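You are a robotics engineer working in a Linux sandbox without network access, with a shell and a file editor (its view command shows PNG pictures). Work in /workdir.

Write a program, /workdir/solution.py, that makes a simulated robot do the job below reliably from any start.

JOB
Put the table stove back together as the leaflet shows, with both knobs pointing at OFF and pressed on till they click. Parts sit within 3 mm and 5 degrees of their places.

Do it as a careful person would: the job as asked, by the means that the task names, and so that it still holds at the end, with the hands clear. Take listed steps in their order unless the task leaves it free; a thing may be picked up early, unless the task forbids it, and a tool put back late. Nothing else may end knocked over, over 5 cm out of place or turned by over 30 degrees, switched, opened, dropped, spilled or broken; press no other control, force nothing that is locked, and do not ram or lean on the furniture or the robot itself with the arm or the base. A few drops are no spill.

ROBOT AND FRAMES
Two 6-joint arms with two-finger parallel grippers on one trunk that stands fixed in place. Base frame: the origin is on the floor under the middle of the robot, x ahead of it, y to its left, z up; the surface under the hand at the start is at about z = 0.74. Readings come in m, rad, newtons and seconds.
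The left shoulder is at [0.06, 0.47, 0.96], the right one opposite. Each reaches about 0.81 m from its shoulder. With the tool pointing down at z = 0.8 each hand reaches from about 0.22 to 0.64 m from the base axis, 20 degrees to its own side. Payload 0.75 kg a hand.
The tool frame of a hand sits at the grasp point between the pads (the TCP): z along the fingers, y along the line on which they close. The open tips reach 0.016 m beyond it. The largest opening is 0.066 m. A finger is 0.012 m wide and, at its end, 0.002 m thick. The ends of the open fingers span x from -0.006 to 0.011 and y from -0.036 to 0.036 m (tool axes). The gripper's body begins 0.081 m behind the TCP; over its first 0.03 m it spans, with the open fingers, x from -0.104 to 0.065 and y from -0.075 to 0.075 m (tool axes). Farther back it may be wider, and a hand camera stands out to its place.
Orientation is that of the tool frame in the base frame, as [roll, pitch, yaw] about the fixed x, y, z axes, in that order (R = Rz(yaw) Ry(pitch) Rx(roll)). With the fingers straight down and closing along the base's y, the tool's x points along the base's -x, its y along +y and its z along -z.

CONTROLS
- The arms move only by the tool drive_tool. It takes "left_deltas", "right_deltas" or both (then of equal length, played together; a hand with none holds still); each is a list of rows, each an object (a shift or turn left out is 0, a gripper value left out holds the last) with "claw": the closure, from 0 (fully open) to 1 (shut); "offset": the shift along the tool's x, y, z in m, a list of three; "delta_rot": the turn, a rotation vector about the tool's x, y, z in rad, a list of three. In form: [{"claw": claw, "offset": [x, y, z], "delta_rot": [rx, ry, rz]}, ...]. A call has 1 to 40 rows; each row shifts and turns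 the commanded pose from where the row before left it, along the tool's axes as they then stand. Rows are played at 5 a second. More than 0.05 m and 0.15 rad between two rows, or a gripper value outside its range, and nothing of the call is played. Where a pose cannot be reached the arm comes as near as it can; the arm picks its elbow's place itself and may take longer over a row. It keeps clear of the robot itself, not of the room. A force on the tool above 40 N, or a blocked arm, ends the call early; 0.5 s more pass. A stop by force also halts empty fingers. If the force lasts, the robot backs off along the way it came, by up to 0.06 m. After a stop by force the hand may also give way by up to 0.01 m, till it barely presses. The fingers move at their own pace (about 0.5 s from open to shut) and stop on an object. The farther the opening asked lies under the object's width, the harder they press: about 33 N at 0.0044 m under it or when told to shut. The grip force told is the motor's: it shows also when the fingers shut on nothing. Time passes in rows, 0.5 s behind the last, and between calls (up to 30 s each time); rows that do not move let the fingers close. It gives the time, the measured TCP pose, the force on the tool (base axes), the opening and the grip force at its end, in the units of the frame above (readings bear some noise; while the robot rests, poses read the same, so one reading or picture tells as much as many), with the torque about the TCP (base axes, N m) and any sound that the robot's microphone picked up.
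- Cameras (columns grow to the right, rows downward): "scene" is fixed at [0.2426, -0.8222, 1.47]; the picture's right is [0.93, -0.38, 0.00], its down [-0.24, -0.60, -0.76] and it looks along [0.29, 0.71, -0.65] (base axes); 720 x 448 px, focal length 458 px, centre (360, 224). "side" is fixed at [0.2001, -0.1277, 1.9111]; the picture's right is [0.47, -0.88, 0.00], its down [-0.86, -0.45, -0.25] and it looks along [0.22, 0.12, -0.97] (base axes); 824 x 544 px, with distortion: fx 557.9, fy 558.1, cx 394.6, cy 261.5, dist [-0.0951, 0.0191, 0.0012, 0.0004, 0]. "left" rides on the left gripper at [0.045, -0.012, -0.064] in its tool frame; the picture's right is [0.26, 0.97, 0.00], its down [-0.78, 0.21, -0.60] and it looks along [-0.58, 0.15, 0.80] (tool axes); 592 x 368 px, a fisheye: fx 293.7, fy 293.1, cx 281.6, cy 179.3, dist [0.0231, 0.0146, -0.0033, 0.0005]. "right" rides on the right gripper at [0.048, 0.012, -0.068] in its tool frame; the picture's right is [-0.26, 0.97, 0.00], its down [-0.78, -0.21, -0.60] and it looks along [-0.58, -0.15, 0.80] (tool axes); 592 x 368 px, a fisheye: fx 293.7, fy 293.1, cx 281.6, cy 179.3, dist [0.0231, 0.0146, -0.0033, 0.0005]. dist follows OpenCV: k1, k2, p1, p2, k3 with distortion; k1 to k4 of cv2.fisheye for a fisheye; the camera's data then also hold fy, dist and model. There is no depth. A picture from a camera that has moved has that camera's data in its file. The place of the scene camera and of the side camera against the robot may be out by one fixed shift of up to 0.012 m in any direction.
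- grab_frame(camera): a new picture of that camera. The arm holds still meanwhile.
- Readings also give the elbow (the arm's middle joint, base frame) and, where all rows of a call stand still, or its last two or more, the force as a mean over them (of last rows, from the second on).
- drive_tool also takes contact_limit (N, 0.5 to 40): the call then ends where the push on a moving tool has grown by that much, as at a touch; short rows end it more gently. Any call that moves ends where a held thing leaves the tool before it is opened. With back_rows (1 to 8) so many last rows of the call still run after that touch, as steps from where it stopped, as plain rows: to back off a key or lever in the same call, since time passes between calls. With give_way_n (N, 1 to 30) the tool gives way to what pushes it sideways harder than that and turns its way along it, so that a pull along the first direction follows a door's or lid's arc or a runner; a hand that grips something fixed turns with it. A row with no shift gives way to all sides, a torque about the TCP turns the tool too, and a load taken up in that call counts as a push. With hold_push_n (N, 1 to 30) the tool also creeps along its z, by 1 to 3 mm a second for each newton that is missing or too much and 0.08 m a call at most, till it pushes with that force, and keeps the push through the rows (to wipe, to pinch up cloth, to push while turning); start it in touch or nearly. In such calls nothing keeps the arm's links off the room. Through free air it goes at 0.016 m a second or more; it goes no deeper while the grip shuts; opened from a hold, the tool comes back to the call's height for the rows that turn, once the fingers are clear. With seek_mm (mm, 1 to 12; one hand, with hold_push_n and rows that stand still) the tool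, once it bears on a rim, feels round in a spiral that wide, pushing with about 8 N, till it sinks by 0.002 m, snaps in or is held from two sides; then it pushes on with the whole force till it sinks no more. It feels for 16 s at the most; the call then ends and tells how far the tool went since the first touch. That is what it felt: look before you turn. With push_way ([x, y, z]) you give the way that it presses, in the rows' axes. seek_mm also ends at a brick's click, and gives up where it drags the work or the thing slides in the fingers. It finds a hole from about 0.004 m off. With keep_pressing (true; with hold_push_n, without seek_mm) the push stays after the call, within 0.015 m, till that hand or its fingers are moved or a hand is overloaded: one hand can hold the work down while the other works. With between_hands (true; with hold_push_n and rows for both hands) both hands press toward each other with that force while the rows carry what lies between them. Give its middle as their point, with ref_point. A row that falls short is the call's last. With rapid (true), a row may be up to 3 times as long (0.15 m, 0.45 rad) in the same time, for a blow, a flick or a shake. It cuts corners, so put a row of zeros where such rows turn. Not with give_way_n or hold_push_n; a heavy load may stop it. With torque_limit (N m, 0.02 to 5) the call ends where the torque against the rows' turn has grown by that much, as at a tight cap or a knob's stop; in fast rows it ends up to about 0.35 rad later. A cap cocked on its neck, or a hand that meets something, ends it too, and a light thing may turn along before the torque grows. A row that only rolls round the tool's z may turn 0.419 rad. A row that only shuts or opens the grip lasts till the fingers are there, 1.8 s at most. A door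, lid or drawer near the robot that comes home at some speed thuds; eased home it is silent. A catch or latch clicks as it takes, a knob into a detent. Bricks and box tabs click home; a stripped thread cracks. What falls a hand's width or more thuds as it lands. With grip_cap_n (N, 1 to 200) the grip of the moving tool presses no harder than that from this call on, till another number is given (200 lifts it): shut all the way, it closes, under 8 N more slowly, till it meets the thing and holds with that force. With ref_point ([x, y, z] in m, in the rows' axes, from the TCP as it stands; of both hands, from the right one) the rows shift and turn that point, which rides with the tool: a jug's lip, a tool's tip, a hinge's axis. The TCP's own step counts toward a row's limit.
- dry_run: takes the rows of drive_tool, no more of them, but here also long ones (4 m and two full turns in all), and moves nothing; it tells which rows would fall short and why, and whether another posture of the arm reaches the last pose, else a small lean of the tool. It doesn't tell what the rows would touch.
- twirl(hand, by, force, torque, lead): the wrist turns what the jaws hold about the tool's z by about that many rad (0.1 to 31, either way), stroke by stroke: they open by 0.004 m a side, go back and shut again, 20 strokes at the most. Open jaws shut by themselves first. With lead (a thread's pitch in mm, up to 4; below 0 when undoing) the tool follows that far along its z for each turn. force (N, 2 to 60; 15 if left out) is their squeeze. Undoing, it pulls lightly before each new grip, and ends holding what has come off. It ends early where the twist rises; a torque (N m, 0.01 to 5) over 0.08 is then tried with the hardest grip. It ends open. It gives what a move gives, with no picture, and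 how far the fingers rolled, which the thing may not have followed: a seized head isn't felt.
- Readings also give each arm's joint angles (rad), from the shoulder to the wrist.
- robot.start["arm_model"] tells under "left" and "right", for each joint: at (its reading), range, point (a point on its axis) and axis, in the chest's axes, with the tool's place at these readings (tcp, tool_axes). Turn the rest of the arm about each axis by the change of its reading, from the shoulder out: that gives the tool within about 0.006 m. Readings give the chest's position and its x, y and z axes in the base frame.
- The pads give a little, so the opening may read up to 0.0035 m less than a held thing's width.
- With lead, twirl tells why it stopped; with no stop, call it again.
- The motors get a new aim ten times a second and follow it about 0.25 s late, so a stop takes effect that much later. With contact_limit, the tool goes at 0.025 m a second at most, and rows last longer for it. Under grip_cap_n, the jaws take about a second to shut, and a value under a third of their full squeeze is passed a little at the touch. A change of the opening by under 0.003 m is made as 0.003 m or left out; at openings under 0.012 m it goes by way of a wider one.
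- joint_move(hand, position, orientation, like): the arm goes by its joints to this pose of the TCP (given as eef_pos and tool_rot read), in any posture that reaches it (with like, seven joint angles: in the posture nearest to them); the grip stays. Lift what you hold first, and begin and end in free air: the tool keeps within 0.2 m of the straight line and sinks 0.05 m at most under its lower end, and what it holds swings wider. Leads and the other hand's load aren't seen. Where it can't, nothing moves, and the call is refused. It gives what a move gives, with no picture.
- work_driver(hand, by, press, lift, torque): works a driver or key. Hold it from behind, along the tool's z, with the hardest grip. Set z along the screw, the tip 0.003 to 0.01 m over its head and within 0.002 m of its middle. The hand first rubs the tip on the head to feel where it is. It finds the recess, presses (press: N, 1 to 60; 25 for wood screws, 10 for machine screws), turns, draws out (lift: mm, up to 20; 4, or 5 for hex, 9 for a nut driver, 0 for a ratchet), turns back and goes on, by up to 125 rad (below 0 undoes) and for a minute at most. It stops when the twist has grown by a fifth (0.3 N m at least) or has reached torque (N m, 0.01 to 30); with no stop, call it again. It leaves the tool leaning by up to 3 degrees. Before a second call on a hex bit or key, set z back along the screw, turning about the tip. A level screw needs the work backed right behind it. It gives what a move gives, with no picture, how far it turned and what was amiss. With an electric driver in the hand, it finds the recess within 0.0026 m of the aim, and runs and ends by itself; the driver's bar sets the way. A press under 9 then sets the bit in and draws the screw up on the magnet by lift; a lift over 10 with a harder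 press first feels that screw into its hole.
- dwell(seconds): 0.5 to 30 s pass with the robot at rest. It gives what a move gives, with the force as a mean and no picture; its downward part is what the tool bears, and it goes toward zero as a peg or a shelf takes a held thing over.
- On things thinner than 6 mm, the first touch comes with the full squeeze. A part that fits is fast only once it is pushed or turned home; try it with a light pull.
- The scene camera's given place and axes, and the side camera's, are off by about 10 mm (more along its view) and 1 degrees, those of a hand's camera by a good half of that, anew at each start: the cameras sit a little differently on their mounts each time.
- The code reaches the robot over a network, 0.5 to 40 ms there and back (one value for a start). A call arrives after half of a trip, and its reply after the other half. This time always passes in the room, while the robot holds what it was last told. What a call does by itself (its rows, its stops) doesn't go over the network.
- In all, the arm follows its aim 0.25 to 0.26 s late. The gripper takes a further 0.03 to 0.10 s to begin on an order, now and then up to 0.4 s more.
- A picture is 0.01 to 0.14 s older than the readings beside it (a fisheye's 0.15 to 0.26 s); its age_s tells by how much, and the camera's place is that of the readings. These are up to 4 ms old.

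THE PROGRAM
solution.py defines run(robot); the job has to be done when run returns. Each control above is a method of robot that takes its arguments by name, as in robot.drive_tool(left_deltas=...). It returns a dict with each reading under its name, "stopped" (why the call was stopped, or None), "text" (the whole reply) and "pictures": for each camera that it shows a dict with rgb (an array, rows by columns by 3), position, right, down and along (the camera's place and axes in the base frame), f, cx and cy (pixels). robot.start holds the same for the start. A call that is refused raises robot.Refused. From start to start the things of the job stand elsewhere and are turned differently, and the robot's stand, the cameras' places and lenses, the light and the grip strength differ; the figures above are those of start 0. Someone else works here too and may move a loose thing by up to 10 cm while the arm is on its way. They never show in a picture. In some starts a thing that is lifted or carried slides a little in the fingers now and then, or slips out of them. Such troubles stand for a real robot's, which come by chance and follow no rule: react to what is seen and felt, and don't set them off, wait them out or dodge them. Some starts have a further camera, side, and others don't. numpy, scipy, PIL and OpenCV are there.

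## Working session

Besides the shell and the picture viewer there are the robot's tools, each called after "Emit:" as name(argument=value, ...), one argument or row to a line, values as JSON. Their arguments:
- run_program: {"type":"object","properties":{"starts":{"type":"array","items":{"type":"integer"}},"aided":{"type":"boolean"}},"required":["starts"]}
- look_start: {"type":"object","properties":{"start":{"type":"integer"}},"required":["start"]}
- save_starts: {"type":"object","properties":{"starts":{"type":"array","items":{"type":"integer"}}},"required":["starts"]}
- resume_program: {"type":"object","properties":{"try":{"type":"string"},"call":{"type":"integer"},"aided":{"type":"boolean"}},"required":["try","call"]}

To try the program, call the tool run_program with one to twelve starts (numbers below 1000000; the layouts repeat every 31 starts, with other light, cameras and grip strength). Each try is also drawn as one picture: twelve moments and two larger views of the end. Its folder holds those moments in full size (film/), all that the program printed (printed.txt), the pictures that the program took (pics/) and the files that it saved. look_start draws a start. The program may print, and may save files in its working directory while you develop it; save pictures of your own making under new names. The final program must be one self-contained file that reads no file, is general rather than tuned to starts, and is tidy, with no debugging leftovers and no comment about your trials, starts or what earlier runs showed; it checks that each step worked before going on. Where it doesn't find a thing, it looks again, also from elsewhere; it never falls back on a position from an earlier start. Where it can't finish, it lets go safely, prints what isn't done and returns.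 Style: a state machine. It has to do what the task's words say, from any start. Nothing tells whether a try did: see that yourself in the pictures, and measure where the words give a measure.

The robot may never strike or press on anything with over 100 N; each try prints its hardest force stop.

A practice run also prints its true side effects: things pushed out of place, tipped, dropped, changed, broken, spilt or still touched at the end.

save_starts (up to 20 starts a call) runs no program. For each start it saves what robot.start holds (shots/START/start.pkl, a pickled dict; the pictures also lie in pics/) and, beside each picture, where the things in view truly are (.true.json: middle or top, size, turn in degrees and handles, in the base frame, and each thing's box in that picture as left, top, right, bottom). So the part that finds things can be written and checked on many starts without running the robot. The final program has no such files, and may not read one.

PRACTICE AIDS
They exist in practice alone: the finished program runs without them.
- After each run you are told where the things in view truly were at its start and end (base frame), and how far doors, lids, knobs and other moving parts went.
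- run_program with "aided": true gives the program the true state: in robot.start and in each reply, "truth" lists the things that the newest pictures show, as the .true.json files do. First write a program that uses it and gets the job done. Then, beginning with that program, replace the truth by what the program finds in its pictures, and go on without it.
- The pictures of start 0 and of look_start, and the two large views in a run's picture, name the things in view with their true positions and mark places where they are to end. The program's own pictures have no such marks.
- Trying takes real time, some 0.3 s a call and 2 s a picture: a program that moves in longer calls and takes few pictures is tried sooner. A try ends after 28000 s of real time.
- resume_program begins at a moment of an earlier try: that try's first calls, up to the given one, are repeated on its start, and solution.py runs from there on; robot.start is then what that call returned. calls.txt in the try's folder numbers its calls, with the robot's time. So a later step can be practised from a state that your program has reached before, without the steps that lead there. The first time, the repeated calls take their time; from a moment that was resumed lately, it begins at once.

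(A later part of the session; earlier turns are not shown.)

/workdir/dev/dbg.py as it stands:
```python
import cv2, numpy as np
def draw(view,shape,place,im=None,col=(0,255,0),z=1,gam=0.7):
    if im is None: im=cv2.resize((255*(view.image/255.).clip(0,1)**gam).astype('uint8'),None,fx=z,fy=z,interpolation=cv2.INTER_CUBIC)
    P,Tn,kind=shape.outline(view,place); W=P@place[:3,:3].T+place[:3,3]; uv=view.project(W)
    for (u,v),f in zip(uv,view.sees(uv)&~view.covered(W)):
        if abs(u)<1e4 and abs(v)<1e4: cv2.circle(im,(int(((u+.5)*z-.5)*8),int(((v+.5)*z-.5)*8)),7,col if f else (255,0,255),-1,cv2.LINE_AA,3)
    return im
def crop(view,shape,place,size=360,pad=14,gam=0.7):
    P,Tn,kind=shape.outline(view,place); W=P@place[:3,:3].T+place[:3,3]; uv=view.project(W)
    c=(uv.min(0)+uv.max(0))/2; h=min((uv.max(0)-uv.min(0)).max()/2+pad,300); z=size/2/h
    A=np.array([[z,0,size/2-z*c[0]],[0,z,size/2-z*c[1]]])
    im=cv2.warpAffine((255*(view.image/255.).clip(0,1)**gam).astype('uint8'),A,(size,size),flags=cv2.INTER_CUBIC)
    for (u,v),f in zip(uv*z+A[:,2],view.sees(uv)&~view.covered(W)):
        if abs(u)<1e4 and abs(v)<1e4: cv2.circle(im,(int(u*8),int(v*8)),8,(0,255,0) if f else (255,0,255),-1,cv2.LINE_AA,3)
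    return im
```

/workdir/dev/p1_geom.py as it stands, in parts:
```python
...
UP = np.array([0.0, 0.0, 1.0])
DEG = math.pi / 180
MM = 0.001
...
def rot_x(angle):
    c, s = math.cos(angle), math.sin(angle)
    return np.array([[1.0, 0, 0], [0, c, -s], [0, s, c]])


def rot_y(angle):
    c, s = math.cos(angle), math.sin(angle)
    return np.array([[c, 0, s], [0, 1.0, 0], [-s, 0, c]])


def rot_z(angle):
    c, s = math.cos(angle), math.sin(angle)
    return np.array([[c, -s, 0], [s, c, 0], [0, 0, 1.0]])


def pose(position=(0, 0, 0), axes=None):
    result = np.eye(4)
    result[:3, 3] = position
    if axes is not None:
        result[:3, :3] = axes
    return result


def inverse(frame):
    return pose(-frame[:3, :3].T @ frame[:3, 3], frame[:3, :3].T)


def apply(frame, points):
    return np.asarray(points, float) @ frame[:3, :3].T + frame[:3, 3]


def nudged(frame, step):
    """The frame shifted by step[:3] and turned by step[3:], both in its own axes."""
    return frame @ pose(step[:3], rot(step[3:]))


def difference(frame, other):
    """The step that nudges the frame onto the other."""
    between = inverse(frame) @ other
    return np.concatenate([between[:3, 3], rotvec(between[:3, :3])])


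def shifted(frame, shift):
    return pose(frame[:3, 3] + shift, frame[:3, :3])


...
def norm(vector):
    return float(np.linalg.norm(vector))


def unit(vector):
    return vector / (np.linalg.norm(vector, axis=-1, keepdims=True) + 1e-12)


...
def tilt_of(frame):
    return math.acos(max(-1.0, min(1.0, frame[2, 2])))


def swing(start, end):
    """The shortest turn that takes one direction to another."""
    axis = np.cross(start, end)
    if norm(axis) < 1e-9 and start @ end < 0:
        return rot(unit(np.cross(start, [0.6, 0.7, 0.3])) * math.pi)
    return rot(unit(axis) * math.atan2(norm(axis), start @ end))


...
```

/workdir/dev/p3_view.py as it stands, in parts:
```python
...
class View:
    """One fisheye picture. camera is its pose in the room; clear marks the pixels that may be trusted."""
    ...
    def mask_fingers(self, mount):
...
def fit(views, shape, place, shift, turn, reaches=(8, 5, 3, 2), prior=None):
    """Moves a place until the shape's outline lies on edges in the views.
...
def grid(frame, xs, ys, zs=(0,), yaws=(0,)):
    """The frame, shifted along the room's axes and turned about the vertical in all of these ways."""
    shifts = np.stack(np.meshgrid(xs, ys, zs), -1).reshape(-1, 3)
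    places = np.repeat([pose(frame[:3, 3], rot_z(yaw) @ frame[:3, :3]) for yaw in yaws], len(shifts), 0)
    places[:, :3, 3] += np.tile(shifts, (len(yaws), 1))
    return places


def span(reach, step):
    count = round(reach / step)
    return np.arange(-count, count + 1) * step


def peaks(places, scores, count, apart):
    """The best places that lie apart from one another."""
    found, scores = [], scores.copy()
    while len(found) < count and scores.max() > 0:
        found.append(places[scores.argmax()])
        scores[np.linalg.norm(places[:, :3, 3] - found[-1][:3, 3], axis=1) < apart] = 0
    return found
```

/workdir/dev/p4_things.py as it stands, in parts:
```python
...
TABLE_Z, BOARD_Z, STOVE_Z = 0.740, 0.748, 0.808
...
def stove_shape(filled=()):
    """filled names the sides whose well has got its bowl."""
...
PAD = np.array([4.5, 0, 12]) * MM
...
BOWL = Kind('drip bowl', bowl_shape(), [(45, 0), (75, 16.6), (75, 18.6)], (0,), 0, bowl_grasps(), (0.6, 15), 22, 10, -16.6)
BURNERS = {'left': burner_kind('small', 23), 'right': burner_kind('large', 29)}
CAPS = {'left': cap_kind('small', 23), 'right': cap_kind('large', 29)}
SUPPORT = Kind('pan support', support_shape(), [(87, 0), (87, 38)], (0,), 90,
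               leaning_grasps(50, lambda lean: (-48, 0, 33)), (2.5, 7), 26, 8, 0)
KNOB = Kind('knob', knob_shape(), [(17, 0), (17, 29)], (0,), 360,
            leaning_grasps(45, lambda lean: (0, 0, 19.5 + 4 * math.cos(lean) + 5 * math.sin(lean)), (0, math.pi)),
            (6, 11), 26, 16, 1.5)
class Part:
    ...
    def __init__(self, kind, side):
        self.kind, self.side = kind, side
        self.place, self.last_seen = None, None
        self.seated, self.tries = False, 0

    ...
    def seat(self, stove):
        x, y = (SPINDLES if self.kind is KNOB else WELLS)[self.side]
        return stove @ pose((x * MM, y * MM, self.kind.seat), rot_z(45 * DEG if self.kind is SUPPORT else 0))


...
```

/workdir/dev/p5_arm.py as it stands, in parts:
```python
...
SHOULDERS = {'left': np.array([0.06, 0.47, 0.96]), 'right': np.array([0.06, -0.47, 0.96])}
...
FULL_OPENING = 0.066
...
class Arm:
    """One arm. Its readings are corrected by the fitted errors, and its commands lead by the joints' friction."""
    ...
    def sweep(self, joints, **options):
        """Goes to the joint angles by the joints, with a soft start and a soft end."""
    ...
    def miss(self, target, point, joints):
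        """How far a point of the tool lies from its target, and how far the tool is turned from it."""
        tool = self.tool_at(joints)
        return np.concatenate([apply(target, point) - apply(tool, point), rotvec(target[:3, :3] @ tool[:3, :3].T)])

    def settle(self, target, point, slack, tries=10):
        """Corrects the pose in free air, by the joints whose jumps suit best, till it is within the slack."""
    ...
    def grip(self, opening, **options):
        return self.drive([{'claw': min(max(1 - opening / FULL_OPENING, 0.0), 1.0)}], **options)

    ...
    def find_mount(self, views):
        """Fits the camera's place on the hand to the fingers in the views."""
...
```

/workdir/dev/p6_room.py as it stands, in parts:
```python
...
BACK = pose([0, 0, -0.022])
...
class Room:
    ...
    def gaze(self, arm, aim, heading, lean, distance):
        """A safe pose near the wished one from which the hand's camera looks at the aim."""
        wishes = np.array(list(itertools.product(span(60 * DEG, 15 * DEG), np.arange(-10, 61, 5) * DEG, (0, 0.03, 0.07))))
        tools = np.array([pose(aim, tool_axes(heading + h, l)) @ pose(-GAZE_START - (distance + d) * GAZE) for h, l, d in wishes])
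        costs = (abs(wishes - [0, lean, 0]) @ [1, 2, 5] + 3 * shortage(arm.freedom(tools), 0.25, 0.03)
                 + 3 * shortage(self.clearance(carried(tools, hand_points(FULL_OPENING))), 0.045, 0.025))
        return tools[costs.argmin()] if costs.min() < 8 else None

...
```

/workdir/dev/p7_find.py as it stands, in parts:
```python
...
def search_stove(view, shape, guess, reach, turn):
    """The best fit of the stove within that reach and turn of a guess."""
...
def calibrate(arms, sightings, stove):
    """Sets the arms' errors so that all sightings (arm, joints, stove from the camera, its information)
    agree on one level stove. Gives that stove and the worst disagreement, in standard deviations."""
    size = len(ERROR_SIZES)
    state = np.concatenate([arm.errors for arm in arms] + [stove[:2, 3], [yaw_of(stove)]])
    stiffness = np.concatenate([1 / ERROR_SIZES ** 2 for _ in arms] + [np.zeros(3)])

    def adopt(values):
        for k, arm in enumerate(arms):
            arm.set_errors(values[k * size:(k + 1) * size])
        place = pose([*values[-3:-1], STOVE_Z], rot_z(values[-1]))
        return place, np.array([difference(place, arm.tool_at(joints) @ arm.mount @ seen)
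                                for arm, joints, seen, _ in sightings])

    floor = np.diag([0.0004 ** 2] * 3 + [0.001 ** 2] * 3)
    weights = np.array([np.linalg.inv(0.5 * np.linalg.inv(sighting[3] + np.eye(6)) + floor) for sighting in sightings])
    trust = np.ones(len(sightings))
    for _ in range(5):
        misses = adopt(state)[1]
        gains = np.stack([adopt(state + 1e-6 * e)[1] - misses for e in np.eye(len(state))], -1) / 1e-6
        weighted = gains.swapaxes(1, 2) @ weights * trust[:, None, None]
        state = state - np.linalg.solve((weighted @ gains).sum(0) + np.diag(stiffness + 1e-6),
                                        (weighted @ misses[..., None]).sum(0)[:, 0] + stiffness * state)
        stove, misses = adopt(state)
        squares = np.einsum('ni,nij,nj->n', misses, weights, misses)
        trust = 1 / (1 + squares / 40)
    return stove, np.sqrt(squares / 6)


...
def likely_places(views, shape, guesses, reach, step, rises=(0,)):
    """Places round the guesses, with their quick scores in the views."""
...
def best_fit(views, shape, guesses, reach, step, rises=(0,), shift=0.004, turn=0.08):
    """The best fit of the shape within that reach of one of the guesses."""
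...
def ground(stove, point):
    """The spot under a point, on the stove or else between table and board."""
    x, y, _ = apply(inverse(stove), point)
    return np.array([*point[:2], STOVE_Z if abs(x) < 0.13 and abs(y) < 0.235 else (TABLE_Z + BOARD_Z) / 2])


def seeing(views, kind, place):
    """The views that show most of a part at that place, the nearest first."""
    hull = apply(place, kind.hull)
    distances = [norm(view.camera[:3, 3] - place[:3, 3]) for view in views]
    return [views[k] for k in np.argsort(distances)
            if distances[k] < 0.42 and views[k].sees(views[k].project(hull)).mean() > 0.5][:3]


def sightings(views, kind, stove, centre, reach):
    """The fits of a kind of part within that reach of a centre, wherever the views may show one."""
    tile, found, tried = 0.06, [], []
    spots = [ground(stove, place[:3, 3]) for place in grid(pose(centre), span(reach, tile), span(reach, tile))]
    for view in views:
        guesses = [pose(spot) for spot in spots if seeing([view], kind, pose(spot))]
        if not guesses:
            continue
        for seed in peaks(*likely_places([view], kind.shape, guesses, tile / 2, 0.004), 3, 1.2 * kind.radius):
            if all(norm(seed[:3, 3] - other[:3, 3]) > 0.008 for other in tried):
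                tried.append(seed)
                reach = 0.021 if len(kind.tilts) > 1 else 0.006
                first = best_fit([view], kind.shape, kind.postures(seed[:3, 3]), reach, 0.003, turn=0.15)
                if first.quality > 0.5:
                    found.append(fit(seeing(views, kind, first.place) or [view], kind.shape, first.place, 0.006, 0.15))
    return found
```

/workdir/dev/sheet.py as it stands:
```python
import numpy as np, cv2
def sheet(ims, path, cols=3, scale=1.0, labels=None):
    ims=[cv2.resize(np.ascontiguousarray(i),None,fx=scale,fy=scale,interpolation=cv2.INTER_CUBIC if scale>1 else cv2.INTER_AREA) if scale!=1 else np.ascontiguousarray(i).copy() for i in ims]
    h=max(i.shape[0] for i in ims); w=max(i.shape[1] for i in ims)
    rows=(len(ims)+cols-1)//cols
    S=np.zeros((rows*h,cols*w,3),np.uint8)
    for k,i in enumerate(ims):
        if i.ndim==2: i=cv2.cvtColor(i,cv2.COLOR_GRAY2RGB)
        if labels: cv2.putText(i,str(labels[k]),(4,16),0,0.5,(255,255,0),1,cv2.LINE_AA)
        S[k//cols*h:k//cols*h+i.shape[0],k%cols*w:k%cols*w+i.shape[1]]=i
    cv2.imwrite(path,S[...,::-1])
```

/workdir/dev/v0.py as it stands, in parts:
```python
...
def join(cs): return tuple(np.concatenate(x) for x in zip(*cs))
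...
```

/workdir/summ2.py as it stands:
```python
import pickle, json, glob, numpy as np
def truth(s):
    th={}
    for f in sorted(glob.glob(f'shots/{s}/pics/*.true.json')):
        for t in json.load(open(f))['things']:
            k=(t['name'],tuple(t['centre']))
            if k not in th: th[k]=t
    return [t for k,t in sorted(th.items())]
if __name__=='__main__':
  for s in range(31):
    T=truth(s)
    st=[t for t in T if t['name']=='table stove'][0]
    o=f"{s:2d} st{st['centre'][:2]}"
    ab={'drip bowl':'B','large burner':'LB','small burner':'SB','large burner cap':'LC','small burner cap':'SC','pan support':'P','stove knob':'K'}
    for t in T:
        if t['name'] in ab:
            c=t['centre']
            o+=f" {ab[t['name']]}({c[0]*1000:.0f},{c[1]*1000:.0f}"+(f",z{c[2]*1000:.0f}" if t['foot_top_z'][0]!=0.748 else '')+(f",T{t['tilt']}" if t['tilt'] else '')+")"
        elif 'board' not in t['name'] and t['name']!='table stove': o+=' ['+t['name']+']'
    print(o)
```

```bash
cd /workdir/dev; python - <<'E'
s=open('p7_find.py').read()
a=s.index('def sightings(')
s=s[:a]+'''def sightings(views, kind, stove, centre, reach):
    """The fits of a kind of part within that reach of a centre, wherever the views may show one."""
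    tile, found, tried = 0.06, [], []
    spots = [ground(stove, place[:3, 3]) for place in grid(pose(centre), span(reach, tile), span(reach, tile))]
    spots = [spot for spot in spots if min(norm((spot - shoulder)[:2]) for shoulder in SHOULDERS.values()) < 0.82
             and 0.18 < spot[0] and abs(apply(inverse(stove), spot)[1]) < 0.62]
    for view in views:
        guesses = [pose(spot) for spot in spots if seeing([view], kind, pose(spot))]
        seeds = peaks(*likely_places([view], kind.shape, guesses, tile / 2, 0.004), 3, 1.2 * kind.radius) if guesses else []
        for seed in seeds:
            if all(norm(seed[:3, 3] - other[:3, 3]) > 0.008 for other in tried):
                tried.append(seed)
                postures, around = kind.postures(seed[:3, 3]), 0.021 if len(kind.tilts) > 1 else 0.006
                first = best_fit([view], kind.shape, postures, around, 0.003, turn=0.15)
                if first.quality > 0.5:
                    found.append(closer_fit(seeing(views, kind, first.place) or [view], kind, stove, first.place))
    return found


def closer_fit(views, kind, stove, guess):
    """The best fit of a part close to a guess, resting in whichever way."""
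    guesses = [guess] + kind.postures(ground(stove, apply(guess, kind.middle)))
    return best_fit(views, kind.shape, guesses, 0.008, 0.002, (-0.003, 0.003), 0.005, 0.12)


def overlap(kind, place, other):
    """Whether a part of that kind at that place would stand where another part stands."""
    if other.place is None or other.seated and kind is not other.kind:
        return False
    apart = norm((apply(place, kind.middle) - apply(other.place, other.kind.middle))[:2])
    if SUPPORT in (kind, other.kind) and min(kind.radius, other.kind.radius) < 0.04:
        return False
    return apart < 0.7 * (kind.radius + other.kind.radius)
'''
open('p7_find.py','w').write(s)
E
cat > p8_job.py <<'E'


# ---------------------------------------------------------------------------
# The job, as a state machine: each state is a method that returns the next
# ---------------------------------------------------------------------------

# Looks: the aim in the stove's frame (mm) on the left side, heading and lean (degrees), distance (mm)
CALIBRATION_LOOKS = [(-60, 60, -20, 0, 300), (-45, 80, -60, 20, 240), (-35, 80, 5, 30, 220), (-20, 110, -95, 25, 320),
                     (-110, 60, -10, 15, 340)]
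SURVEY_LOOKS = [(-195, 50, -30, 5, 250), (-200, 170, 10, 0, 250), (-200, 290, -10, 0, 270), (-140, 420, 0, 0, 320),
                (70, 420, 0, 10, 310)]
SLACK = np.array([0.9, 0.9, 1.5, 25, 25, 30]) * 0.001
NO_LOAD = np.zeros((0, 3))
MOST_TRIES = 6


class Hindered(Exception):
    """A move could not be made."""


class Job:
    def __init__(self, robot):
        self.robot, self.room = robot, Room()
        self.arms = [Arm(robot, name) for name in SHOULDERS]
        self.part = self.plan = self.arm = None
        self.held = None

    def run(self):
        state = self.calibrate
        while state:
            note(state.__name__, self.part)  #dbg
            try:
                state = state()
            except (Hindered, self.robot.Refused) as trouble:
                print(f'{self.part or "looking"}: {trouble}')
                state = self.recover if self.part and state != self.recover else self.finish if state != self.finish else None

    # -- Moving and looking

    def travel(self, arm, target):
        """Takes a hand to the target through free air, with the other hand at its home."""
        other = self.arms[1 - self.arms.index(arm)]
        if target is not arm.home and norm(other.tool[:3, 3] - other.home[:3, 3]) > 0.03:
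            self.travel(other, other.home)
        holding = arm is self.arm and self.held is not None
        route = self.room.route(arm, target, apply(inverse(self.held), self.part.kind.hull) if holding else NO_LOAD)
        if route is None:
            raise Hindered('no clear way')
        for joints in route:
            if abs(joints - arm.joints).max() > 0.04 and not arm.sweep(joints):
                raise Hindered(arm.reply['stopped'])
        self.glide(arm, target)

    @staticmethod
    def glide(arm, target, pace=0.012):
        if not arm.glide(target, pace):
            raise Hindered(arm.reply['stopped'] or 'out of reach')

    def look_at(self, arm, aim, heading, lean, distance):
        """A view of a point, or None where the arm cannot get one."""
        tool = self.room.gaze(arm, aim, heading, lean, distance)
        if tool is None:
            return None
        self.travel(arm, tool)
        return arm.look()

    def look_round(self, arm, looks, height):
        side = 1 if arm.name == 'left' else -1
        for x, y, heading, lean, distance in looks:
            aim = apply(self.room.stove, [x * MM, side * y * MM, height - STOVE_Z])
            view = self.look_at(arm, aim, side * heading * DEG, lean * DEG, distance * MM)
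            if view:
                yield view

    def adopt(self, fits, wanted):
        """Gives the best of the fits (kind, fit) to those of the wanted parts that have no place yet."""
        for kind, found in sorted(fits, key=lambda pair: -pair[1].score):
            free = [part for part in wanted if part.kind is kind and part.place is None]
            if free and found.score > 0.5 and not any(overlap(kind, found.place, other) for other in self.room.parts):
                free[0].place = found.place
                note_fit(self, free[0], found, 'adopt')  #dbg
        for left, right in zip(self.room.parts[::2], self.room.parts[1::2]):
            if left.kind is right.kind and not left.seated and not right.seated:
                aside = [0 if part.place is None else apply(inverse(self.room.stove), part.place[:3, 3])[1] for part in (left, right)]
                if aside[0] < aside[1]:
                    left.place, right.place = right.place, left.place

    # -- States

    def calibrate(self):
        """Finds the stove, and from pictures of it how far arms and cameras are from their readings."""
        shape, seen = stove_shape(), []

        def sight(arm, view, reach, turn):
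            found = search_stove(view, shape, self.room.stove, reach, turn)
            note('  stove', arm.name, f'{found.quality:.2f}/{found.met}', quiet=True)  #dbg
            if found.quality > 0.6 and found.met > 60:
                seen.append((arm, view.joints, inverse(view.camera) @ found.place, found.information))
                self.room.stove = calibrate(self.arms, seen, found.place if len(seen) == 1 else self.room.stove)

        views = {arm: [arm.view_of(self.robot.start)] for arm in self.arms}
        for arm in self.arms:
            arm.find_mount(views[arm])
            sight(arm, views[arm][0], 0.2, 15 * DEG)
        for arm in self.arms:
            for k, look in enumerate(CALIBRATION_LOOKS):
                arm.grip(0.033 if k in (0, 2) else FULL_OPENING)
                for view in self.look_round(arm, [look], STOVE_Z if seen else STOVE_Z + 0.08):
                    views[arm].append(view)
                    arm.find_mount(views[arm]) if k in (0, 4) else None
                    sight(arm, view, *((0.05, 7 * DEG) if seen else (0.2, 15 * DEG)))
        if min(sum(sighting[0] is arm for sighting in seen) for arm in self.arms) < 2:
            print('the stove was not found')
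            return self.finish
        return self.survey

    def survey(self):
        """Finds the loose parts."""
        views = [view for arm in reversed(self.arms) for view in self.look_round(arm, SURVEY_LOOKS, BOARD_Z)]
        stove, parts = self.room.stove, self.room.parts
        kinds = list({part.kind: None for part in parts})
        self.adopt([(kind, found) for kind in kinds for found in sightings(views, kind, stove, stove[:3, 3], 0.6)], parts)
        return self.choose

    def choose(self):
        """Takes up the first step of the leaflet that is not done."""
        self.part = next((part for part in self.room.parts if not part.seated), None)
        if self.part is None or self.part.tries >= MOST_TRIES:
            return self.finish
        self.part.tries += 1
        return self.find if self.part.place is None else self.approach

    def find(self):
        """Looks for the part: first where it was last seen, then all over the table."""
        part, stove = self.part, self.room.stove
        part.place = None
        own = next(arm for arm in self.arms if arm.name == part.side)

        def looks():
            if part.last_seen is not None:
                arm = min(self.arms, key=lambda arm: norm(part.last_seen - SHOULDERS[arm.name]) - (0.1 if arm is own else 0))
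                arm.grip(FULL_OPENING)
                x, y, _ = part.last_seen - SHOULDERS[arm.name]
                for turn in (-35, 35):
                    yield self.look_at(arm, ground(stove, part.last_seen), math.atan2(y, x) + turn * DEG, 10 * DEG, 0.25)
            for arm in sorted(self.arms, key=lambda arm: arm is not own):
                arm.grip(FULL_OPENING)
                yield from self.look_round(arm, SURVEY_LOOKS, BOARD_Z)
                yield from self.look_round(arm, CALIBRATION_LOOKS[:2], STOVE_Z)

        views = []
        for view in filter(None, looks()):
            views.append(view)
            if len(views) >= 2:
                self.adopt([(part.kind, found) for found in sightings(views[-3:], part.kind, stove, stove[:3, 3], 0.6)], [part])
                if part.place is not None:
                    return self.approach
        return self.choose

    def approach(self):
        """Brings a hand before the part and looks at it from there, till plan and picture agree."""
        part, near = self.part, None
        for _ in range(4):
            part.last_seen = apply(part.place, part.kind.middle)
            self.plan = plan = self.room.plan(self.arms, part, near)
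            if plan is None:
                break
            arm, tool = plan.arm, plan.start @ plan.take
            note(f'  plan {arm.name} cost {plan.cost:.2f} lean {math.acos(-tool[2,2])/DEG:.0f}>{math.acos(-(plan.goal@plan.give)[2,2])/DEG:.0f} final {plan.final}')  #dbg
            if near is not None and arm is self.arm and (abs(difference(near, tool)) < [0.02] * 3 + [0.3] * 3).all():
                return self.take
            self.arm, near = arm, tool
            arm.grip(part.kind.opening)
            before = tool @ pose([0, 0, -0.035])
            self.travel(arm, shifted(before, max(apply(part.place, part.kind.hull)[:, 2].max() + 0.038 - before[2, 3], 0.012) * UP))
            found = closer_fit([arm.look()], part.kind, self.room.stove, part.place)
            note_fit(self, part, found, 'pre')  #dbg
            if found.score < 0.42:
                break
            part.place = found.place
        part.place = None
        return self.choose

    def take(self):
        """Closes the fingers on the part and lifts it."""
        part, plan, arm = self.part, self.plan, self.arm
        tool = plan.start @ plan.take
        self.glide(arm, tool @ BACK)
        arm.settle(tool @ BACK, PAD, 1.4 * SLACK, 4)
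        self.glide(arm, tool, 0.005)
        if norm(arm.miss(tool, PAD, arm.joints)[:3]) > 0.008:
            raise Hindered('the fingers met something')
        arm.settle(tool, PAD, 1.3 * SLACK, 4)
        note('  miss', arm.miss(tool, PAD, arm.joints) * 1000)  #dbg
        arm.grip(0)
        note(f'  closed {arm.opening*1000:.1f} {arm.squeeze:.0f}')  #dbg
        if not self.holds():
            raise Hindered('the grip missed')
        step = difference(plan.take @ pose(PAD), inverse(plan.start) @ arm.tool @ pose(PAD))
        self.held = nudged(plan.take @ pose(PAD), step * [1, 0, 1, 0, 1, 0]) @ pose(-PAD)
        part.place = None
        self.glide(arm, shifted(arm.tool, 0.012 * UP), 0.003)
        self.glide(arm, shifted(arm.tool, (0.095 if part.kind is BOWL else 0.035) * UP), 0.008)
        self.look_at_load(arm.look())
        return self.carry

    def holds(self):
        low, high = self.part.kind.widths
        return low < self.arm.opening < high

    def look_at_load(self, view):
        """Measures how the part sits in the fingers."""
        kind, tool = self.part.kind, self.arm.tool
        if not self.holds():
            raise Hindered('it slipped out')
        if kind is BOWL:
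            hinge = tool @ pose(PAD)
            sides = np.sign(apply(inverse(self.plan.take), UP)[1]) * np.arange(10, 66, 5) * DEG
            base = tool @ inverse(self.plan.take)
            guesses = [hinge @ pose(axes=rot_x(droop) @ rot_y(twist * DEG)) @ inverse(hinge) @ base
                       for droop in sides for twist in (-6, -3, 0, 3, 6)]
        else:
            guesses = [tool @ pose(PAD, rot_y(swung * DEG)) @ pose(-PAD) @ inverse(self.held) for swung in (0, -10, 10, -20, 20)]
        found = best_fit([view], kind.shape, guesses, 0.0045, 0.0015, (-0.003, 0, 0.003), 0.003, 0.05)
        note(f'  load w {self.arm.opening*1000:.1f} q{found.quality:.2f}/{found.met}', difference(tool @ inverse(self.held), found.place) * 1000); keep(view, kind, found.place, 'load')  #dbg
        if found.quality > 0.5:
            self.held = inverse(found.place) @ tool
        view.covers = [(kind.shape, tool @ inverse(self.held))]

    def carry(self):
        """Carries the part to above its goal, and measures part and goal in one picture."""
        part, plan, arm = self.part, self.plan, self.arm
        kind = part.kind
        part.last_seen = plan.goal[:3, 3]
        self.travel(arm, self.hover(plan.goal))
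        view = arm.look()
        self.look_at_load(view)
        filled = [other.side for other in self.room.parts if other.kind is BOWL and other.seated]
        view.covers += [(other.kind.shape, other.place) for other in self.room.parts if other.seated]
        found = fit([view], stove_shape(filled), self.room.stove, 0.0015, 0.005)
        note(f'  stove q{found.quality:.2f}/{found.met}', (found.place @ inverse(self.room.stove) @ plan.goal - plan.goal)[:3, 3] * 1000); keep(view, stove_shape(filled), found.place, 'stove')  #dbg
        if found.quality > 0.45:
            plan.goal = shifted(plan.goal, (found.place @ inverse(self.room.stove) @ plan.goal - plan.goal)[:3, 3])
        return self.lay_bowl if kind is BOWL else self.set_down

    def hover(self, goal):
        """The tool's pose with the part a finger's breadth over where it will first meet the stove."""
        kind = self.part.kind
        tool = goal @ (self.plan.give if kind is BOWL else self.held)
        lowest = apply(tool @ inverse(self.held), kind.hull)[:, 2].min()
        return shifted(tool, (STOVE_Z + (kind.mouth if self.plan.final else 0) + 0.018 - lowest) * UP)

    def lay_bowl(self):
        """Lands the far edge of the hanging bowl behind the well, and lowers the near edge."""
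        plan, arm = self.plan, self.arm
        tool = plan.goal @ plan.give
        hanging, pads = tool @ inverse(self.held), apply(tool, PAD)
        level = pose(pads, swing(hanging[:3, 2], UP)) @ pose(-pads) @ hanging
        far = np.array([*unit((level[:3, 3] - pads)[:2]) * BOWL.radius, -BOWL.seat])
        edge = apply(inverse(level), level[:3, 3] + far)
        landing = shifted(tool, plan.goal[:3, 3] + far - apply(hanging, edge))
        ending = shifted(tool, plan.goal[:3, 3] - level[:3, 3] + 0.014 * UP)
        self.glide(arm, shifted(landing, 0.008 * UP), 0.008)
        arm.settle(shifted(landing, 0.008 * UP), PAD, 2 * SLACK, 3)
        self.glide(arm, landing, 0.004)
        self.glide(arm, ending, 0.005)
        arm.settle(ending, PAD, 2 * SLACK, 2)
        note('  end miss', arm.miss(ending, PAD, arm.joints) * 1000, f'w {arm.opening*1000:.1f}', arm.force)  #dbg
        self.held = None
        arm.grip(0.03)
        self.glide(arm, shifted(arm.tool, -0.16 * far * [1, 1, 0] + 0.003 * UP), 0.003)
        self.part.place = plan.goal
        return self.withdraw

    def set_down(self):
        """Lowers the part till it rests; where it stands on a rim, tries a little to the side."""
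        part, plan, arm = self.part, self.plan, self.arm
        kind = part.kind
        depth = kind.mouth - kind.seat if plan.final else 0
        foot = inverse(self.held)[:3, 3]
        for aside in [np.zeros(3)] + [rot_z(k * 2.4) @ [0.0013 * math.sqrt(k + 1), 0, 0] for k in range(5)]:
            tool = shifted(plan.goal @ self.held, aside)
            self.glide(arm, shifted(tool, (depth + 0.003) * UP), 0.005)
            arm.settle(shifted(tool, (depth + 0.003) * UP), foot, SLACK)
            o = f'  down {arm.miss(shifted(tool, (depth + 0.003) * UP), foot, arm.joints)[:3]*1000}'  #dbg
            for wanted in np.linspace(depth + 0.003, -0.004, 2 + int(depth / 0.006))[1:]:
                self.glide(arm, shifted(tool, wanted * UP), 0.002)
                height = -arm.miss(tool, foot, arm.joints)[2]
                m = arm.miss(tool, foot, arm.joints) * -1000; o += f' {wanted*1000:.0f}:({m[0]:.1f},{m[1]:.1f},{m[2]:.1f})F{arm.force[2]:.0f}'  #dbg
                if height - wanted > 0.006:
                    break
            note(o)  #dbg
            if height < 0.004:
                break
        self.strain = height - wanted
        return self.press if kind is KNOB and plan.final and height < 0.004 else self.let_go

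    def press(self):
        """Presses the knob on till it clicks."""
        arm = self.arm
        for _ in range(12):
            before = arm.tool
            self.glide(arm, shifted(before, -0.004 * UP), 0.003)
            self.strain += 0.004 - (before[2, 3] - arm.tool[2, 3])
            note('  press', arm.force, arm.reply.get('heard'), arm.tool[2, 3] * 1000)  #dbg
            self.part.clicked = self.part.clicked or any(word in str(arm.reply.get('heard')) for word in ('snap', 'click'))
            if self.part.clicked or arm.force[2] > 31:
                break
        return self.let_go

    def let_go(self):
        arm = self.arm
        self.glide(arm, shifted(arm.tool, max(self.strain - 0.003, 0) * UP), 0.004)
        self.part.place, self.held = arm.tool @ inverse(self.held), None
        arm.grip(self.part.kind.opening)
        return self.withdraw

    def withdraw(self):
        """Draws the hand back, and sees whether the part sits in its place."""
        part, plan, arm = self.part, self.plan, self.arm
        self.glide(arm, shifted(arm.tool @ pose([0, 0, -0.012]), 0.008 * UP), 0.004)
        self.glide(arm, shifted(arm.tool @ pose([0, 0, -0.025]), 0.012 * UP), 0.008)
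        arm.grip(FULL_OPENING)
        view = arm.look()
        found = best_fit([view], part.kind.shape, [plan.goal, part.place], 0.006, 0.0015, (-0.002, 0.002), 0.003, 0.05)
        off = difference(plan.goal, found.place)
        note(f'  after q{found.quality:.2f}/{found.met}', off * 1000); keep(view, part.kind, found.place, 'after')  #dbg
        part.place = found.place if found.score > 0.42 else None
        part.seated = (plan.final and part.place is not None and norm(off[:2]) < 0.003 and abs(off[2]) < 0.004
                       and norm(off[3:5]) < 4 * DEG and (not part.kind.repeat or abs(off[5]) < 4 * DEG)
                       and (part.clicked or part.kind is not KNOB))
        part.seated = plan.final  #dbg
        return self.choose

    def recover(self):
        """After a hindered move or a lost grip: frees the hand, and has the part looked for anew."""
        arm = self.arm
        if arm:
            if self.held is not None:
                self.part.last_seen = arm.tool[:3, 3]
            self.held = None
            arm.grip(max(self.part.kind.opening, arm.opening))
            arm.glide(shifted(arm.tool @ pose([0, 0, -0.03]), 0.03 * UP))
        self.part.place = None
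        return self.choose

    def finish(self):
        """Takes the hands away and tells what is not done."""
        for part in self.room.parts:
            if not part.seated:
                print(f'not done: the {part} is not in its place')
        for arm in self.arms:
            self.travel(arm, arm.home)


def run(robot):
    Job(robot).run()
E
cat > hooks.py <<'E'


import pickle, time
np.set_printoptions(suppress=True, precision=1, linewidth=200)
LOG = dict(lines=[], pics=[], keeps=[]); JOB = []
NAMES = {'small cap': 'small burner cap', 'large cap': 'large burner cap', 'knob': 'stove knob'}
def note(*a, quiet=False):
    t = JOB[0].arms[0].reply['time'] if JOB else 0
    if JOB: t = max(x.reply['time'] for x in JOB[0].arms)
    LOG['lines'].append(f'{t:5.0f} p{len(LOG["pics"])-1} ' + ' '.join(str(x) for x in a))
def keep(view, kind, place, tag):
    LOG['keeps'].append(dict(pic=view.index, kind=getattr(kind, 'name', 'stove'), place=place, tag=tag, camera=view.camera))
def note_fit(job, part, found, tag):
    c = apply(inverse(job.room.stove) @ found.place, part.kind.middle) * 1000
    o = f'  {tag} {part} s{found.score:.2f} q{found.quality:.2f}/{found.met} at {c} tilt {tilt_of(found.place)/DEG:.0f}'
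    if part.place is not None and tag != 'adopt': o += f' moved {(apply(found.place, part.kind.middle) - apply(part.place, part.kind.middle))*1000}'
    note(o); LOG['keeps'].append(dict(pic=len(LOG['pics'])-1, kind=part.kind.name, place=found.place, tag=tag))
_view_of = Arm.view_of
def view_of(self, reply):
    v = _view_of(self, reply); v.index = len(LOG['pics'])
    p = dict(reply['pictures'][self.name]); p['rgb'] = cv2.imencode('.png', p['rgb'])[1]
    LOG['pics'].append(dict(pic=p, arm=self.name, opening=self.opening, camera=v.camera, mount=self.mount, joints=v.joints, stove=JOB[0].room.stove if JOB else None, truth=reply.get('truth')))
    return v
Arm.view_of = view_of
_read = Arm.read
def read(self, reply):
    _read(self, reply)
    if reply.get('stopped') or reply.get('heard'): note('  !!', self.name, reply.get('stopped'), reply.get('heard'))
Arm.read = read
def run(robot):
    job = Job(robot); JOB.append(job); t0 = time.process_time()
    try:
        job.run()
    finally:
        LOG['stove'] = job.room.stove; LOG['arms'] = {a.name: (a.errors, a.mount, a.told_mount) for a in job.arms}
        LOG['parts'] = [(str(p), p.place, p.seated, p.tries) for p in job.room.parts]
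        open('notes.txt', 'w').write('\n'.join(LOG['lines']) + '\n'); pickle.dump(LOG, open('log.pkl', 'wb'))
        print('tries', [p.tries for p in job.room.parts], f'cpu {time.process_time()-t0:.0f}')
E
python - <<'E'
s=open('p4_things.py').read()
s=s.replace("self.seated, self.tries = False, 0","self.seated, self.clicked, self.tries = False, False, 0")
open('p4_things.py','w').write(s)
s=open('p7_find.py').read()
s=s.replace("""    agree on one level stove. Gives that stove and the worst disagreement, in standard deviations.\"\"\"""","""    agree on one level stove, and gives that stove.\"\"\"""").replace("    return stove, np.sqrt(squares / 6)","    return stove")
open('p7_find.py','w').write(s)
E
cat > mk.sh <<'E'
#!/bin/bash
# mk.sh dev | final [extra files]
cd /workdir/dev; M="p1_geom.py p2_shape.py p3_view.py p4_things.py p5_arm.py p6_room.py p7_find.py p8_job.py"
if [ "$1" = final ]; then cat p0_head.py $M | grep -v '#dbg$' > ../solution.py; else shift; cat $M hooks.py "$@" > ../solution.py; fi
python -m py_compile ../solution.py
E
./mk.sh dev
```

```text
(no output)
```

Emit:
run_program(
  starts=[0],
  aided=true,
)

```text
start 0: the program ran to its end; ended at 282 s after 166 calls; force stops 2, the hardest at 48 N; side effects: none; picture: runs/019_start0/film.png
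truly, at the start (base frame, m): table stove middle [0.51, 0.0, 0.782], turned -90.0 degrees; drip bowl middle [0.347, 0.428, 0.757], turned 95.0 degrees; pan support middle [0.583, 0.419, 0.767], turned 115.0 degrees; small burner middle [0.328, 0.196, 0.768], turned -175.0 degrees; small burner cap middle [0.281, 0.108, 0.755], turned -98.0 degrees; drip bowl middle [0.37, -0.421, 0.757], turned 103.0 degrees; pan support middle [0.645, -0.341, 0.767], turned -179.0 degrees; large burner middle [0.308, -0.199, 0.768], turned -23.0 degrees; large burner cap middle [0.315, -0.09, 0.755], turned -90.0 degrees; stove knob middle [0.315, 0.031, 0.762], turned -125.0 degrees; stove knob middle [0.315, -0.031, 0.762], turned -55.0 degrees; narrow white board middle [0.315, 0.0, 0.744], turned -90.0 degrees; long grey board middle [0.488, -0.358, 0.744], turned -90.0 degrees
truly, at the end (base frame, m): table stove middle [0.51, 0.0, 0.782], turned -90.0 degrees; drip bowl middle [0.535, 0.121, 0.8], turned 7.0 degrees; pan support middle [0.583, 0.419, 0.767], turned 115.0 degrees; small burner middle [0.328, 0.196, 0.768], turned -175.0 degrees; small burner cap middle [0.281, 0.108, 0.755], turned -98.0 degrees; drip bowl middle [0.37, -0.421, 0.757], turned 103.0 degrees; pan support middle [0.645, -0.341, 0.767], turned -179.0 degrees; large burner middle [0.308, -0.199, 0.768], turned -23.0 degrees; large burner cap middle [0.315, -0.09, 0.755], turned -90.0 degrees; stove knob middle [0.315, 0.031, 0.762], turned -125.0 degrees; stove knob middle [0.315, -0.031, 0.762], turned -55.0 degrees; long white board middle [0.462, 0.403, 0.744], turned -97.0 degrees; white cake box right front ear middle [0.361, 0.649, 0.741], turned to -0.0 degrees (shut 90.0, open 0.0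); long grey board middle [0.488, -0.358, 0.744], turned -90.0 degrees; white cake box right side middle [0.468, 0.649, 0.741], turned to -0.0 degrees (shut 90.0, open 0.0); folded orange t-shirt middle [0.605, -0.575, 0.771], turned -89.0 degrees
truly, parts that move: white cake box right side turns from 90 (shut) to 0 (open) degrees: -0 at the start, -0 to -0 on the way, -0 at the end; white cake box right back ear turns from 90 (shut) to 0 (open) degrees: 0 at the start, 0 to 0 on the way, 0 at the end; white cake box right front ear turns from 90 (shut) to 0 (open) degrees: -0 at the start, -0 to -0 on the way, -0 at the end; white cake box inner wall turns from 90 (shut) to 0 (open) degrees: -0 at the start, -0 to -0 on the way, -0 at the end
left drip bowl: stopped in row 10 (left hand): the force on the tool passed its limit at 41 N (the readings are from after the stop); the commanded pose is now the measured one
not done: the left drip bowl is not in its place
not done: the right drip bowl is not in its place
not done: the left small burner is not in its place
not done: the right large burner is not in its place
not done: the left small cap is not in its place
not done: the right large cap is not in its place
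not done: the left pan support is not in its place
not done: the right pan support is not in its place
not done: the left knob is not in its place
not done: the right knob is not in its place
tries [6, 0, 0, 0, 0, 0, 0, 0, 0, 0] cpu 47
```

```bash
cd /workdir; cat runs/019_start0/notes.txt | cut -c1-220
```

```text
    0 p-1 calibrate None
    0 p1   stove left 0.97/92
    0 p1   stove right 1.00/152
   13 p2   stove left 0.97/66
   19 p3   stove left 0.93/159
   27 p4   stove left 0.92/103
   38 p5   stove left 0.86/200
   47 p6   stove left 0.92/122
   61 p7   stove right 0.99/72
   68 p8   stove right 0.89/170
   76 p9   stove right 0.93/124
   86 p10   stove right 0.80/190
   96 p11   stove right 0.95/165
   96 p11 survey None
  145 p21   adopt left small cap s0.85 q0.99/92 at [-230.1  107.7  -53.7] tilt 1
  145 p21   adopt left drip bowl s0.85 q0.91/205 at [-166.4  428.1  -51.1] tilt 0
  145 p21   adopt right drip bowl s0.81 q0.86/202 at [-142.2 -420.4  -49.9] tilt 0
  145 p21   adopt left knob s0.81 q0.88/143 at [-196.3   31.   -44.8] tilt 2
  145 p21   adopt left pan support s0.79 q0.86/143 at [ 71.  419.1 -41.8] tilt 0
  145 p21   adopt right pan support s0.76 q0.86/104 at [ 133.4 -340.7  -40.4] tilt 0
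  145 p21   adopt right large cap s0.72 q0.88/63 at [-195.3  -90.5  -53.7] tilt 1
  145 p21   adopt left small burner s0.72 q0.80/114 at [-182.3  195.8  -40.9] tilt 2
  145 p21   adopt right knob s0.68 q0.78/76 at [-195.9  -31.5  -44.8] tilt 4
  145 p21   adopt right large burner s0.62 q0.67/137 at [-202.7 -199.3  -39.2] tilt 1
  145 p21 choose None
  145 p21 approach left drip bowl
  145 p21   plan left cost 0.15 lean 25>35 final True
  180 p22   pre left drip bowl s0.62 q0.71/75 at [-166.4  427.8  -50.4] tilt 0 moved [ 0.  -0.3  0.7]
  180 p22   plan left cost 0.15 lean 25>35 final True
  180 p22 take left drip bowl
  185 p22   miss [-0.5  0.3  0.   0.8 -3.7  1.4]
  186 p22   closed 12.5 33
  191 p23   load w 5.6 q0.37/26 [  -1.4  -18.4  -31.9 -508.9   63.6    9.9]
  191 p23 carry left drip bowl
  198 p24   load w 5.6 q0.40/31 [   1.6   -8.8  -33.3 -504.    10.1    1.4]
  198 p24   stove q0.55/24 [ 0.6 -0.6  1. ]
  198 p24 lay_bowl left drip bowl
  201 p24   !! left stopped in row 2 (left hand): the force on the tool passed its limit at 48 N (the readings are from after the stop); the commanded pose is now the measured one None
  203 p24   !! left stopped in row 10 (left hand): the force on the tool passed its limit at 41 N (the readings are from after the stop); the commanded pose is now the measured one None
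  203 p24 recover left drip bowl
  206 p24 choose left drip bowl
  206 p24 find left drip bowl
  219 p26   adopt left drip bowl s0.72 q0.76/218 at [ 24.6 121.5  -7.2] tilt 1
  219 p26 approach left drip bowl
  219 p26 choose left drip bowl
  219 p26 find left drip bowl
  233 p28   adopt left drip bowl s0.70 q0.74/191 at [ 24.7 121.7  -7.4] tilt 1
  233 p28 approach left drip bowl
  233 p28 choose left drip bowl
  233 p28 find left drip bowl
  247 p30   adopt left drip bowl s0.74 q0.78/206 at [ 24.5 121.7  -7.4] tilt 1
  247 p30 approach left drip bowl
  247 p30 choose left drip bowl
  247 p30 find left drip bowl
  261 p32   adopt left drip bowl s0.73 q0.78/201 at [ 24.6 121.8  -7.2] tilt 1
  261 p32 approach left drip bowl
  261 p32 choose left drip bowl
  261 p32 find left drip bowl
  275 p34   adopt left drip bowl s0.71 q0.75/197 at [ 24.5 121.7  -7.4] tilt 1
  275 p34 approach left drip bowl
  275 p34 choose left drip bowl
  275 p34 finish left drip bowl
```

```bash
cd /workdir/dev; cat >> t_lib.py <<'E'
import glob
KINDS={k.name:k for k in (BOWL,*BURNERS.values(),*CAPS.values(),SUPPORT,KNOB)}
def load(run):
    d=sorted(glob.glob(f'/workdir/runs/{run}*'))[-1]; return pickle.load(open(d+'/log.pkl','rb'))
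def getview(L,i):
    e=L['pics'][i]; p=dict(e['pic']); p['rgb']=cv2.imdecode(p['rgb'],1); v=View(p,e['opening']); v.camera=e['camera']; v.mask_fingers(e['mount']); v.tool=e['camera']@inverse(e['mount']); v.index=i; return v
E
cat > show.py <<'E'
exec(open('/workdir/dev/t_lib.py').read())
ims=[];labels=[]; args=[a for a in sys.argv[1:] if a!='-c']; L=None
for a in args:
    if 'start' in a: L=load(a); continue
    i=int(a); v=getview(L,i); im=None; ks=[k for k in L['keeps'] if k['pic']==i and k['tag']!='adopt']
    if '-c' in sys.argv and ks:
        k=ks[0]; im=crop(v,KINDS[k['kind']].shape,k['place'],400,30)
    else:
        for k,col in zip(ks,[(0,255,0),(0,255,255),(255,0,0)]*5): im=draw(v,KINDS[k['kind']].shape if k['kind']!='stove' else stove_shape(),k['place'],im,col)
    ims.append(im if im is not None else (255*(v.image/255.).clip(0,1)**.7).astype('uint8')); labels.append(f'{i} '+' '.join(k['tag'] for k in ks))
sheet(ims,'/tmp/a.png',cols=(4 if '-c' in sys.argv else 2 if len(ims)<5 else 3),labels=labels,scale=1 if len(ims)<5 or '-c' in sys.argv else .85)
E
python show.py 019_start0 22 23 24 25
```

```text
(no output)
```

View /tmp/a.png

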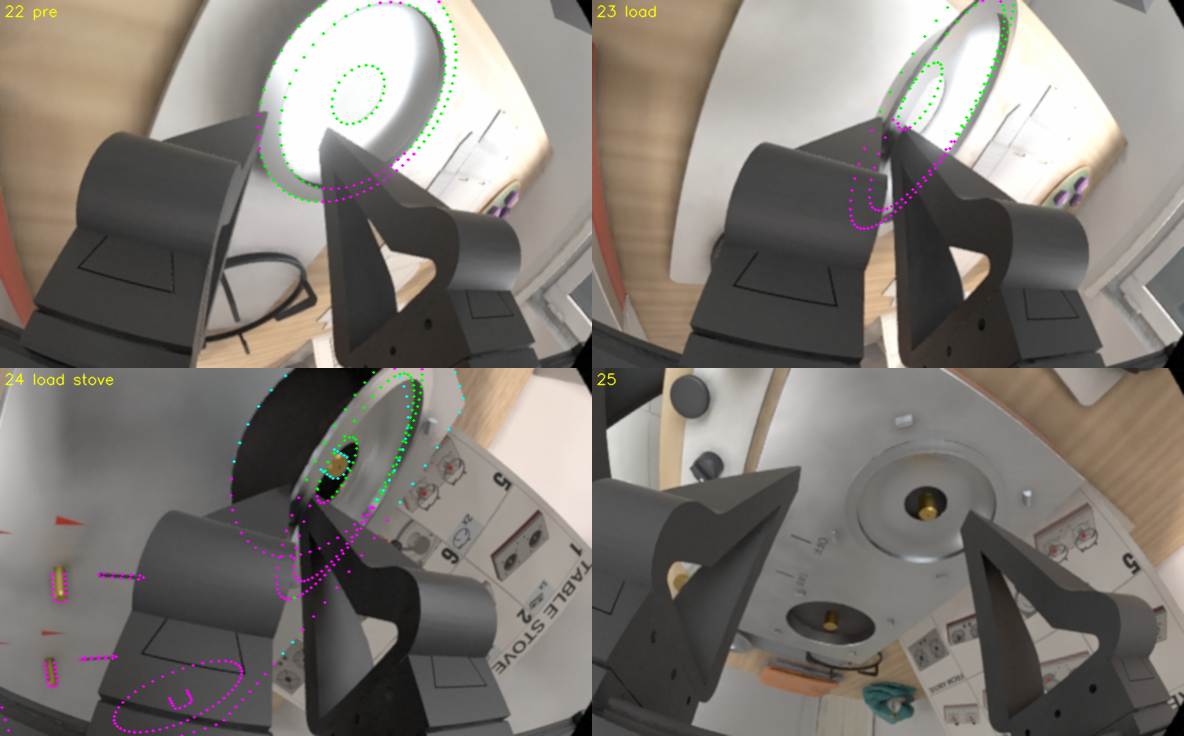

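```bash
cd /workdir/dev; cat > t1.py <<'E'
exec(open('/workdir/dev/t_lib.py').read())
L=load('019_start0'); ims=[]
for i in (23,24):
    v=getview(L,i); tool=v.tool; hinge=tool@pose(PAD); R=[]
    for take in BOWL.takes[[0,6]]:
        base=tool@inverse(take); sg=np.sign(apply(inverse(take),UP)[1])
        if base[2,2]<.95: continue
        print(sg)
        for droop in range(10,66,5):
            for tw in range(-15,16,5):
              for ro in (-15,-7,0,7,15):
                g=hinge@pose(axes=rot_x(sg*droop*DEG)@rot_y(tw*DEG)@rot_z(ro*DEG))@inverse(hinge)@base
                P,S=likely_places([v],BOWL.shape,[g],.004,.002,(-.003,0,.003)); R.append((S.max(),droop,tw,ro,P[S.argmax()]))
    R.sort(key=lambda r:-r[0]); F=[]
    for r in R[:8]:
        f=fit([v],BOWL.shape,r[4],.004,.1,(10,7,5,4,3,2,2)); F.append(f); print(i,np.round(r[0],2),r[1:4],f'{f.quality:.2f}/{f.met}',apply(inverse(f.place)@tool,[.0046,0,.016])*1e3,tool[:3,:3].T@f.place[:3,2]*100)
    ims.append(draw(v,BOWL.shape,max(F,key=lambda f:f.score).place,z=1.3))
sheet(ims,'/tmp/a.png',cols=2)
E
python t1.py
```

```text
1.0
23 0.28 (55, 5, 7) 0.61/27 [ -3.2 -59.8   8.4] [-14.4  97.1 -18.9]
23 0.27 (55, 10, 7) 0.76/28 [ -0.6 -52.    2.5] [-20.6  97.2 -11.7]
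23 0.27 (55, 15, 0) 0.75/30 [ -4.9 -51.6   3. ] [-21.5  96.9 -12.2]
23 0.26 (30, 0, 7) 0.45/34 [ -0.5 -56.2   7.1] [ -4.9  82.  -57. ]
23 0.26 (55, 0, 15) 0.51/22 [  5.5 -60.1   8.4] [-14.1  97.2 -18.8]
23 0.26 (45, 15, 7) 0.54/22 [ -1.8 -60.8   0.2] [-21.1  95.  -23. ]
23 0.25 (55, 15, 7) 0.82/31 [  4.8 -53.5   3.1] [-22.8  96.6 -12.5]
23 0.25 (55, 5, 15) 0.64/28 [  2.8 -61.1   8.7] [-17.   96.5 -19.7]
1.0
24 0.33 (50, 15, 7) 0.64/27 [  2.1 -58.9   0.5] [-25.2  94.7 -20. ]
24 0.32 (45, 15, 0) 0.56/23 [-13.1 -64.2   5.4] [-23.6  93.8 -25.3]
24 0.32 (45, 15, -7) 0.43/21 [  1.1 -54.9   8.1] [-23.   91.4 -33.5]
24 0.31 (50, 15, 0) 0.62/25 [ -7.2 -57.6   3.6] [-24.   94.3 -23.1]
24 0.29 (50, 10, 15) 0.70/28 [  6.5 -59.4   3.2] [-23.3  94.6 -22.6]
24 0.29 (45, 10, 7) 0.60/24 [ -8.2 -65.3   5. ] [-21.8  94.4 -24.8]
24 0.29 (55, 10, 7) 0.46/18 [ -3.6 -60.9  11.7] [-23.6  95.6 -17.4]
24 0.29 (50, 10, 7) 0.59/23 [ -4.7 -60.3   4.2] [-21.6  94.6 -24. ]
```

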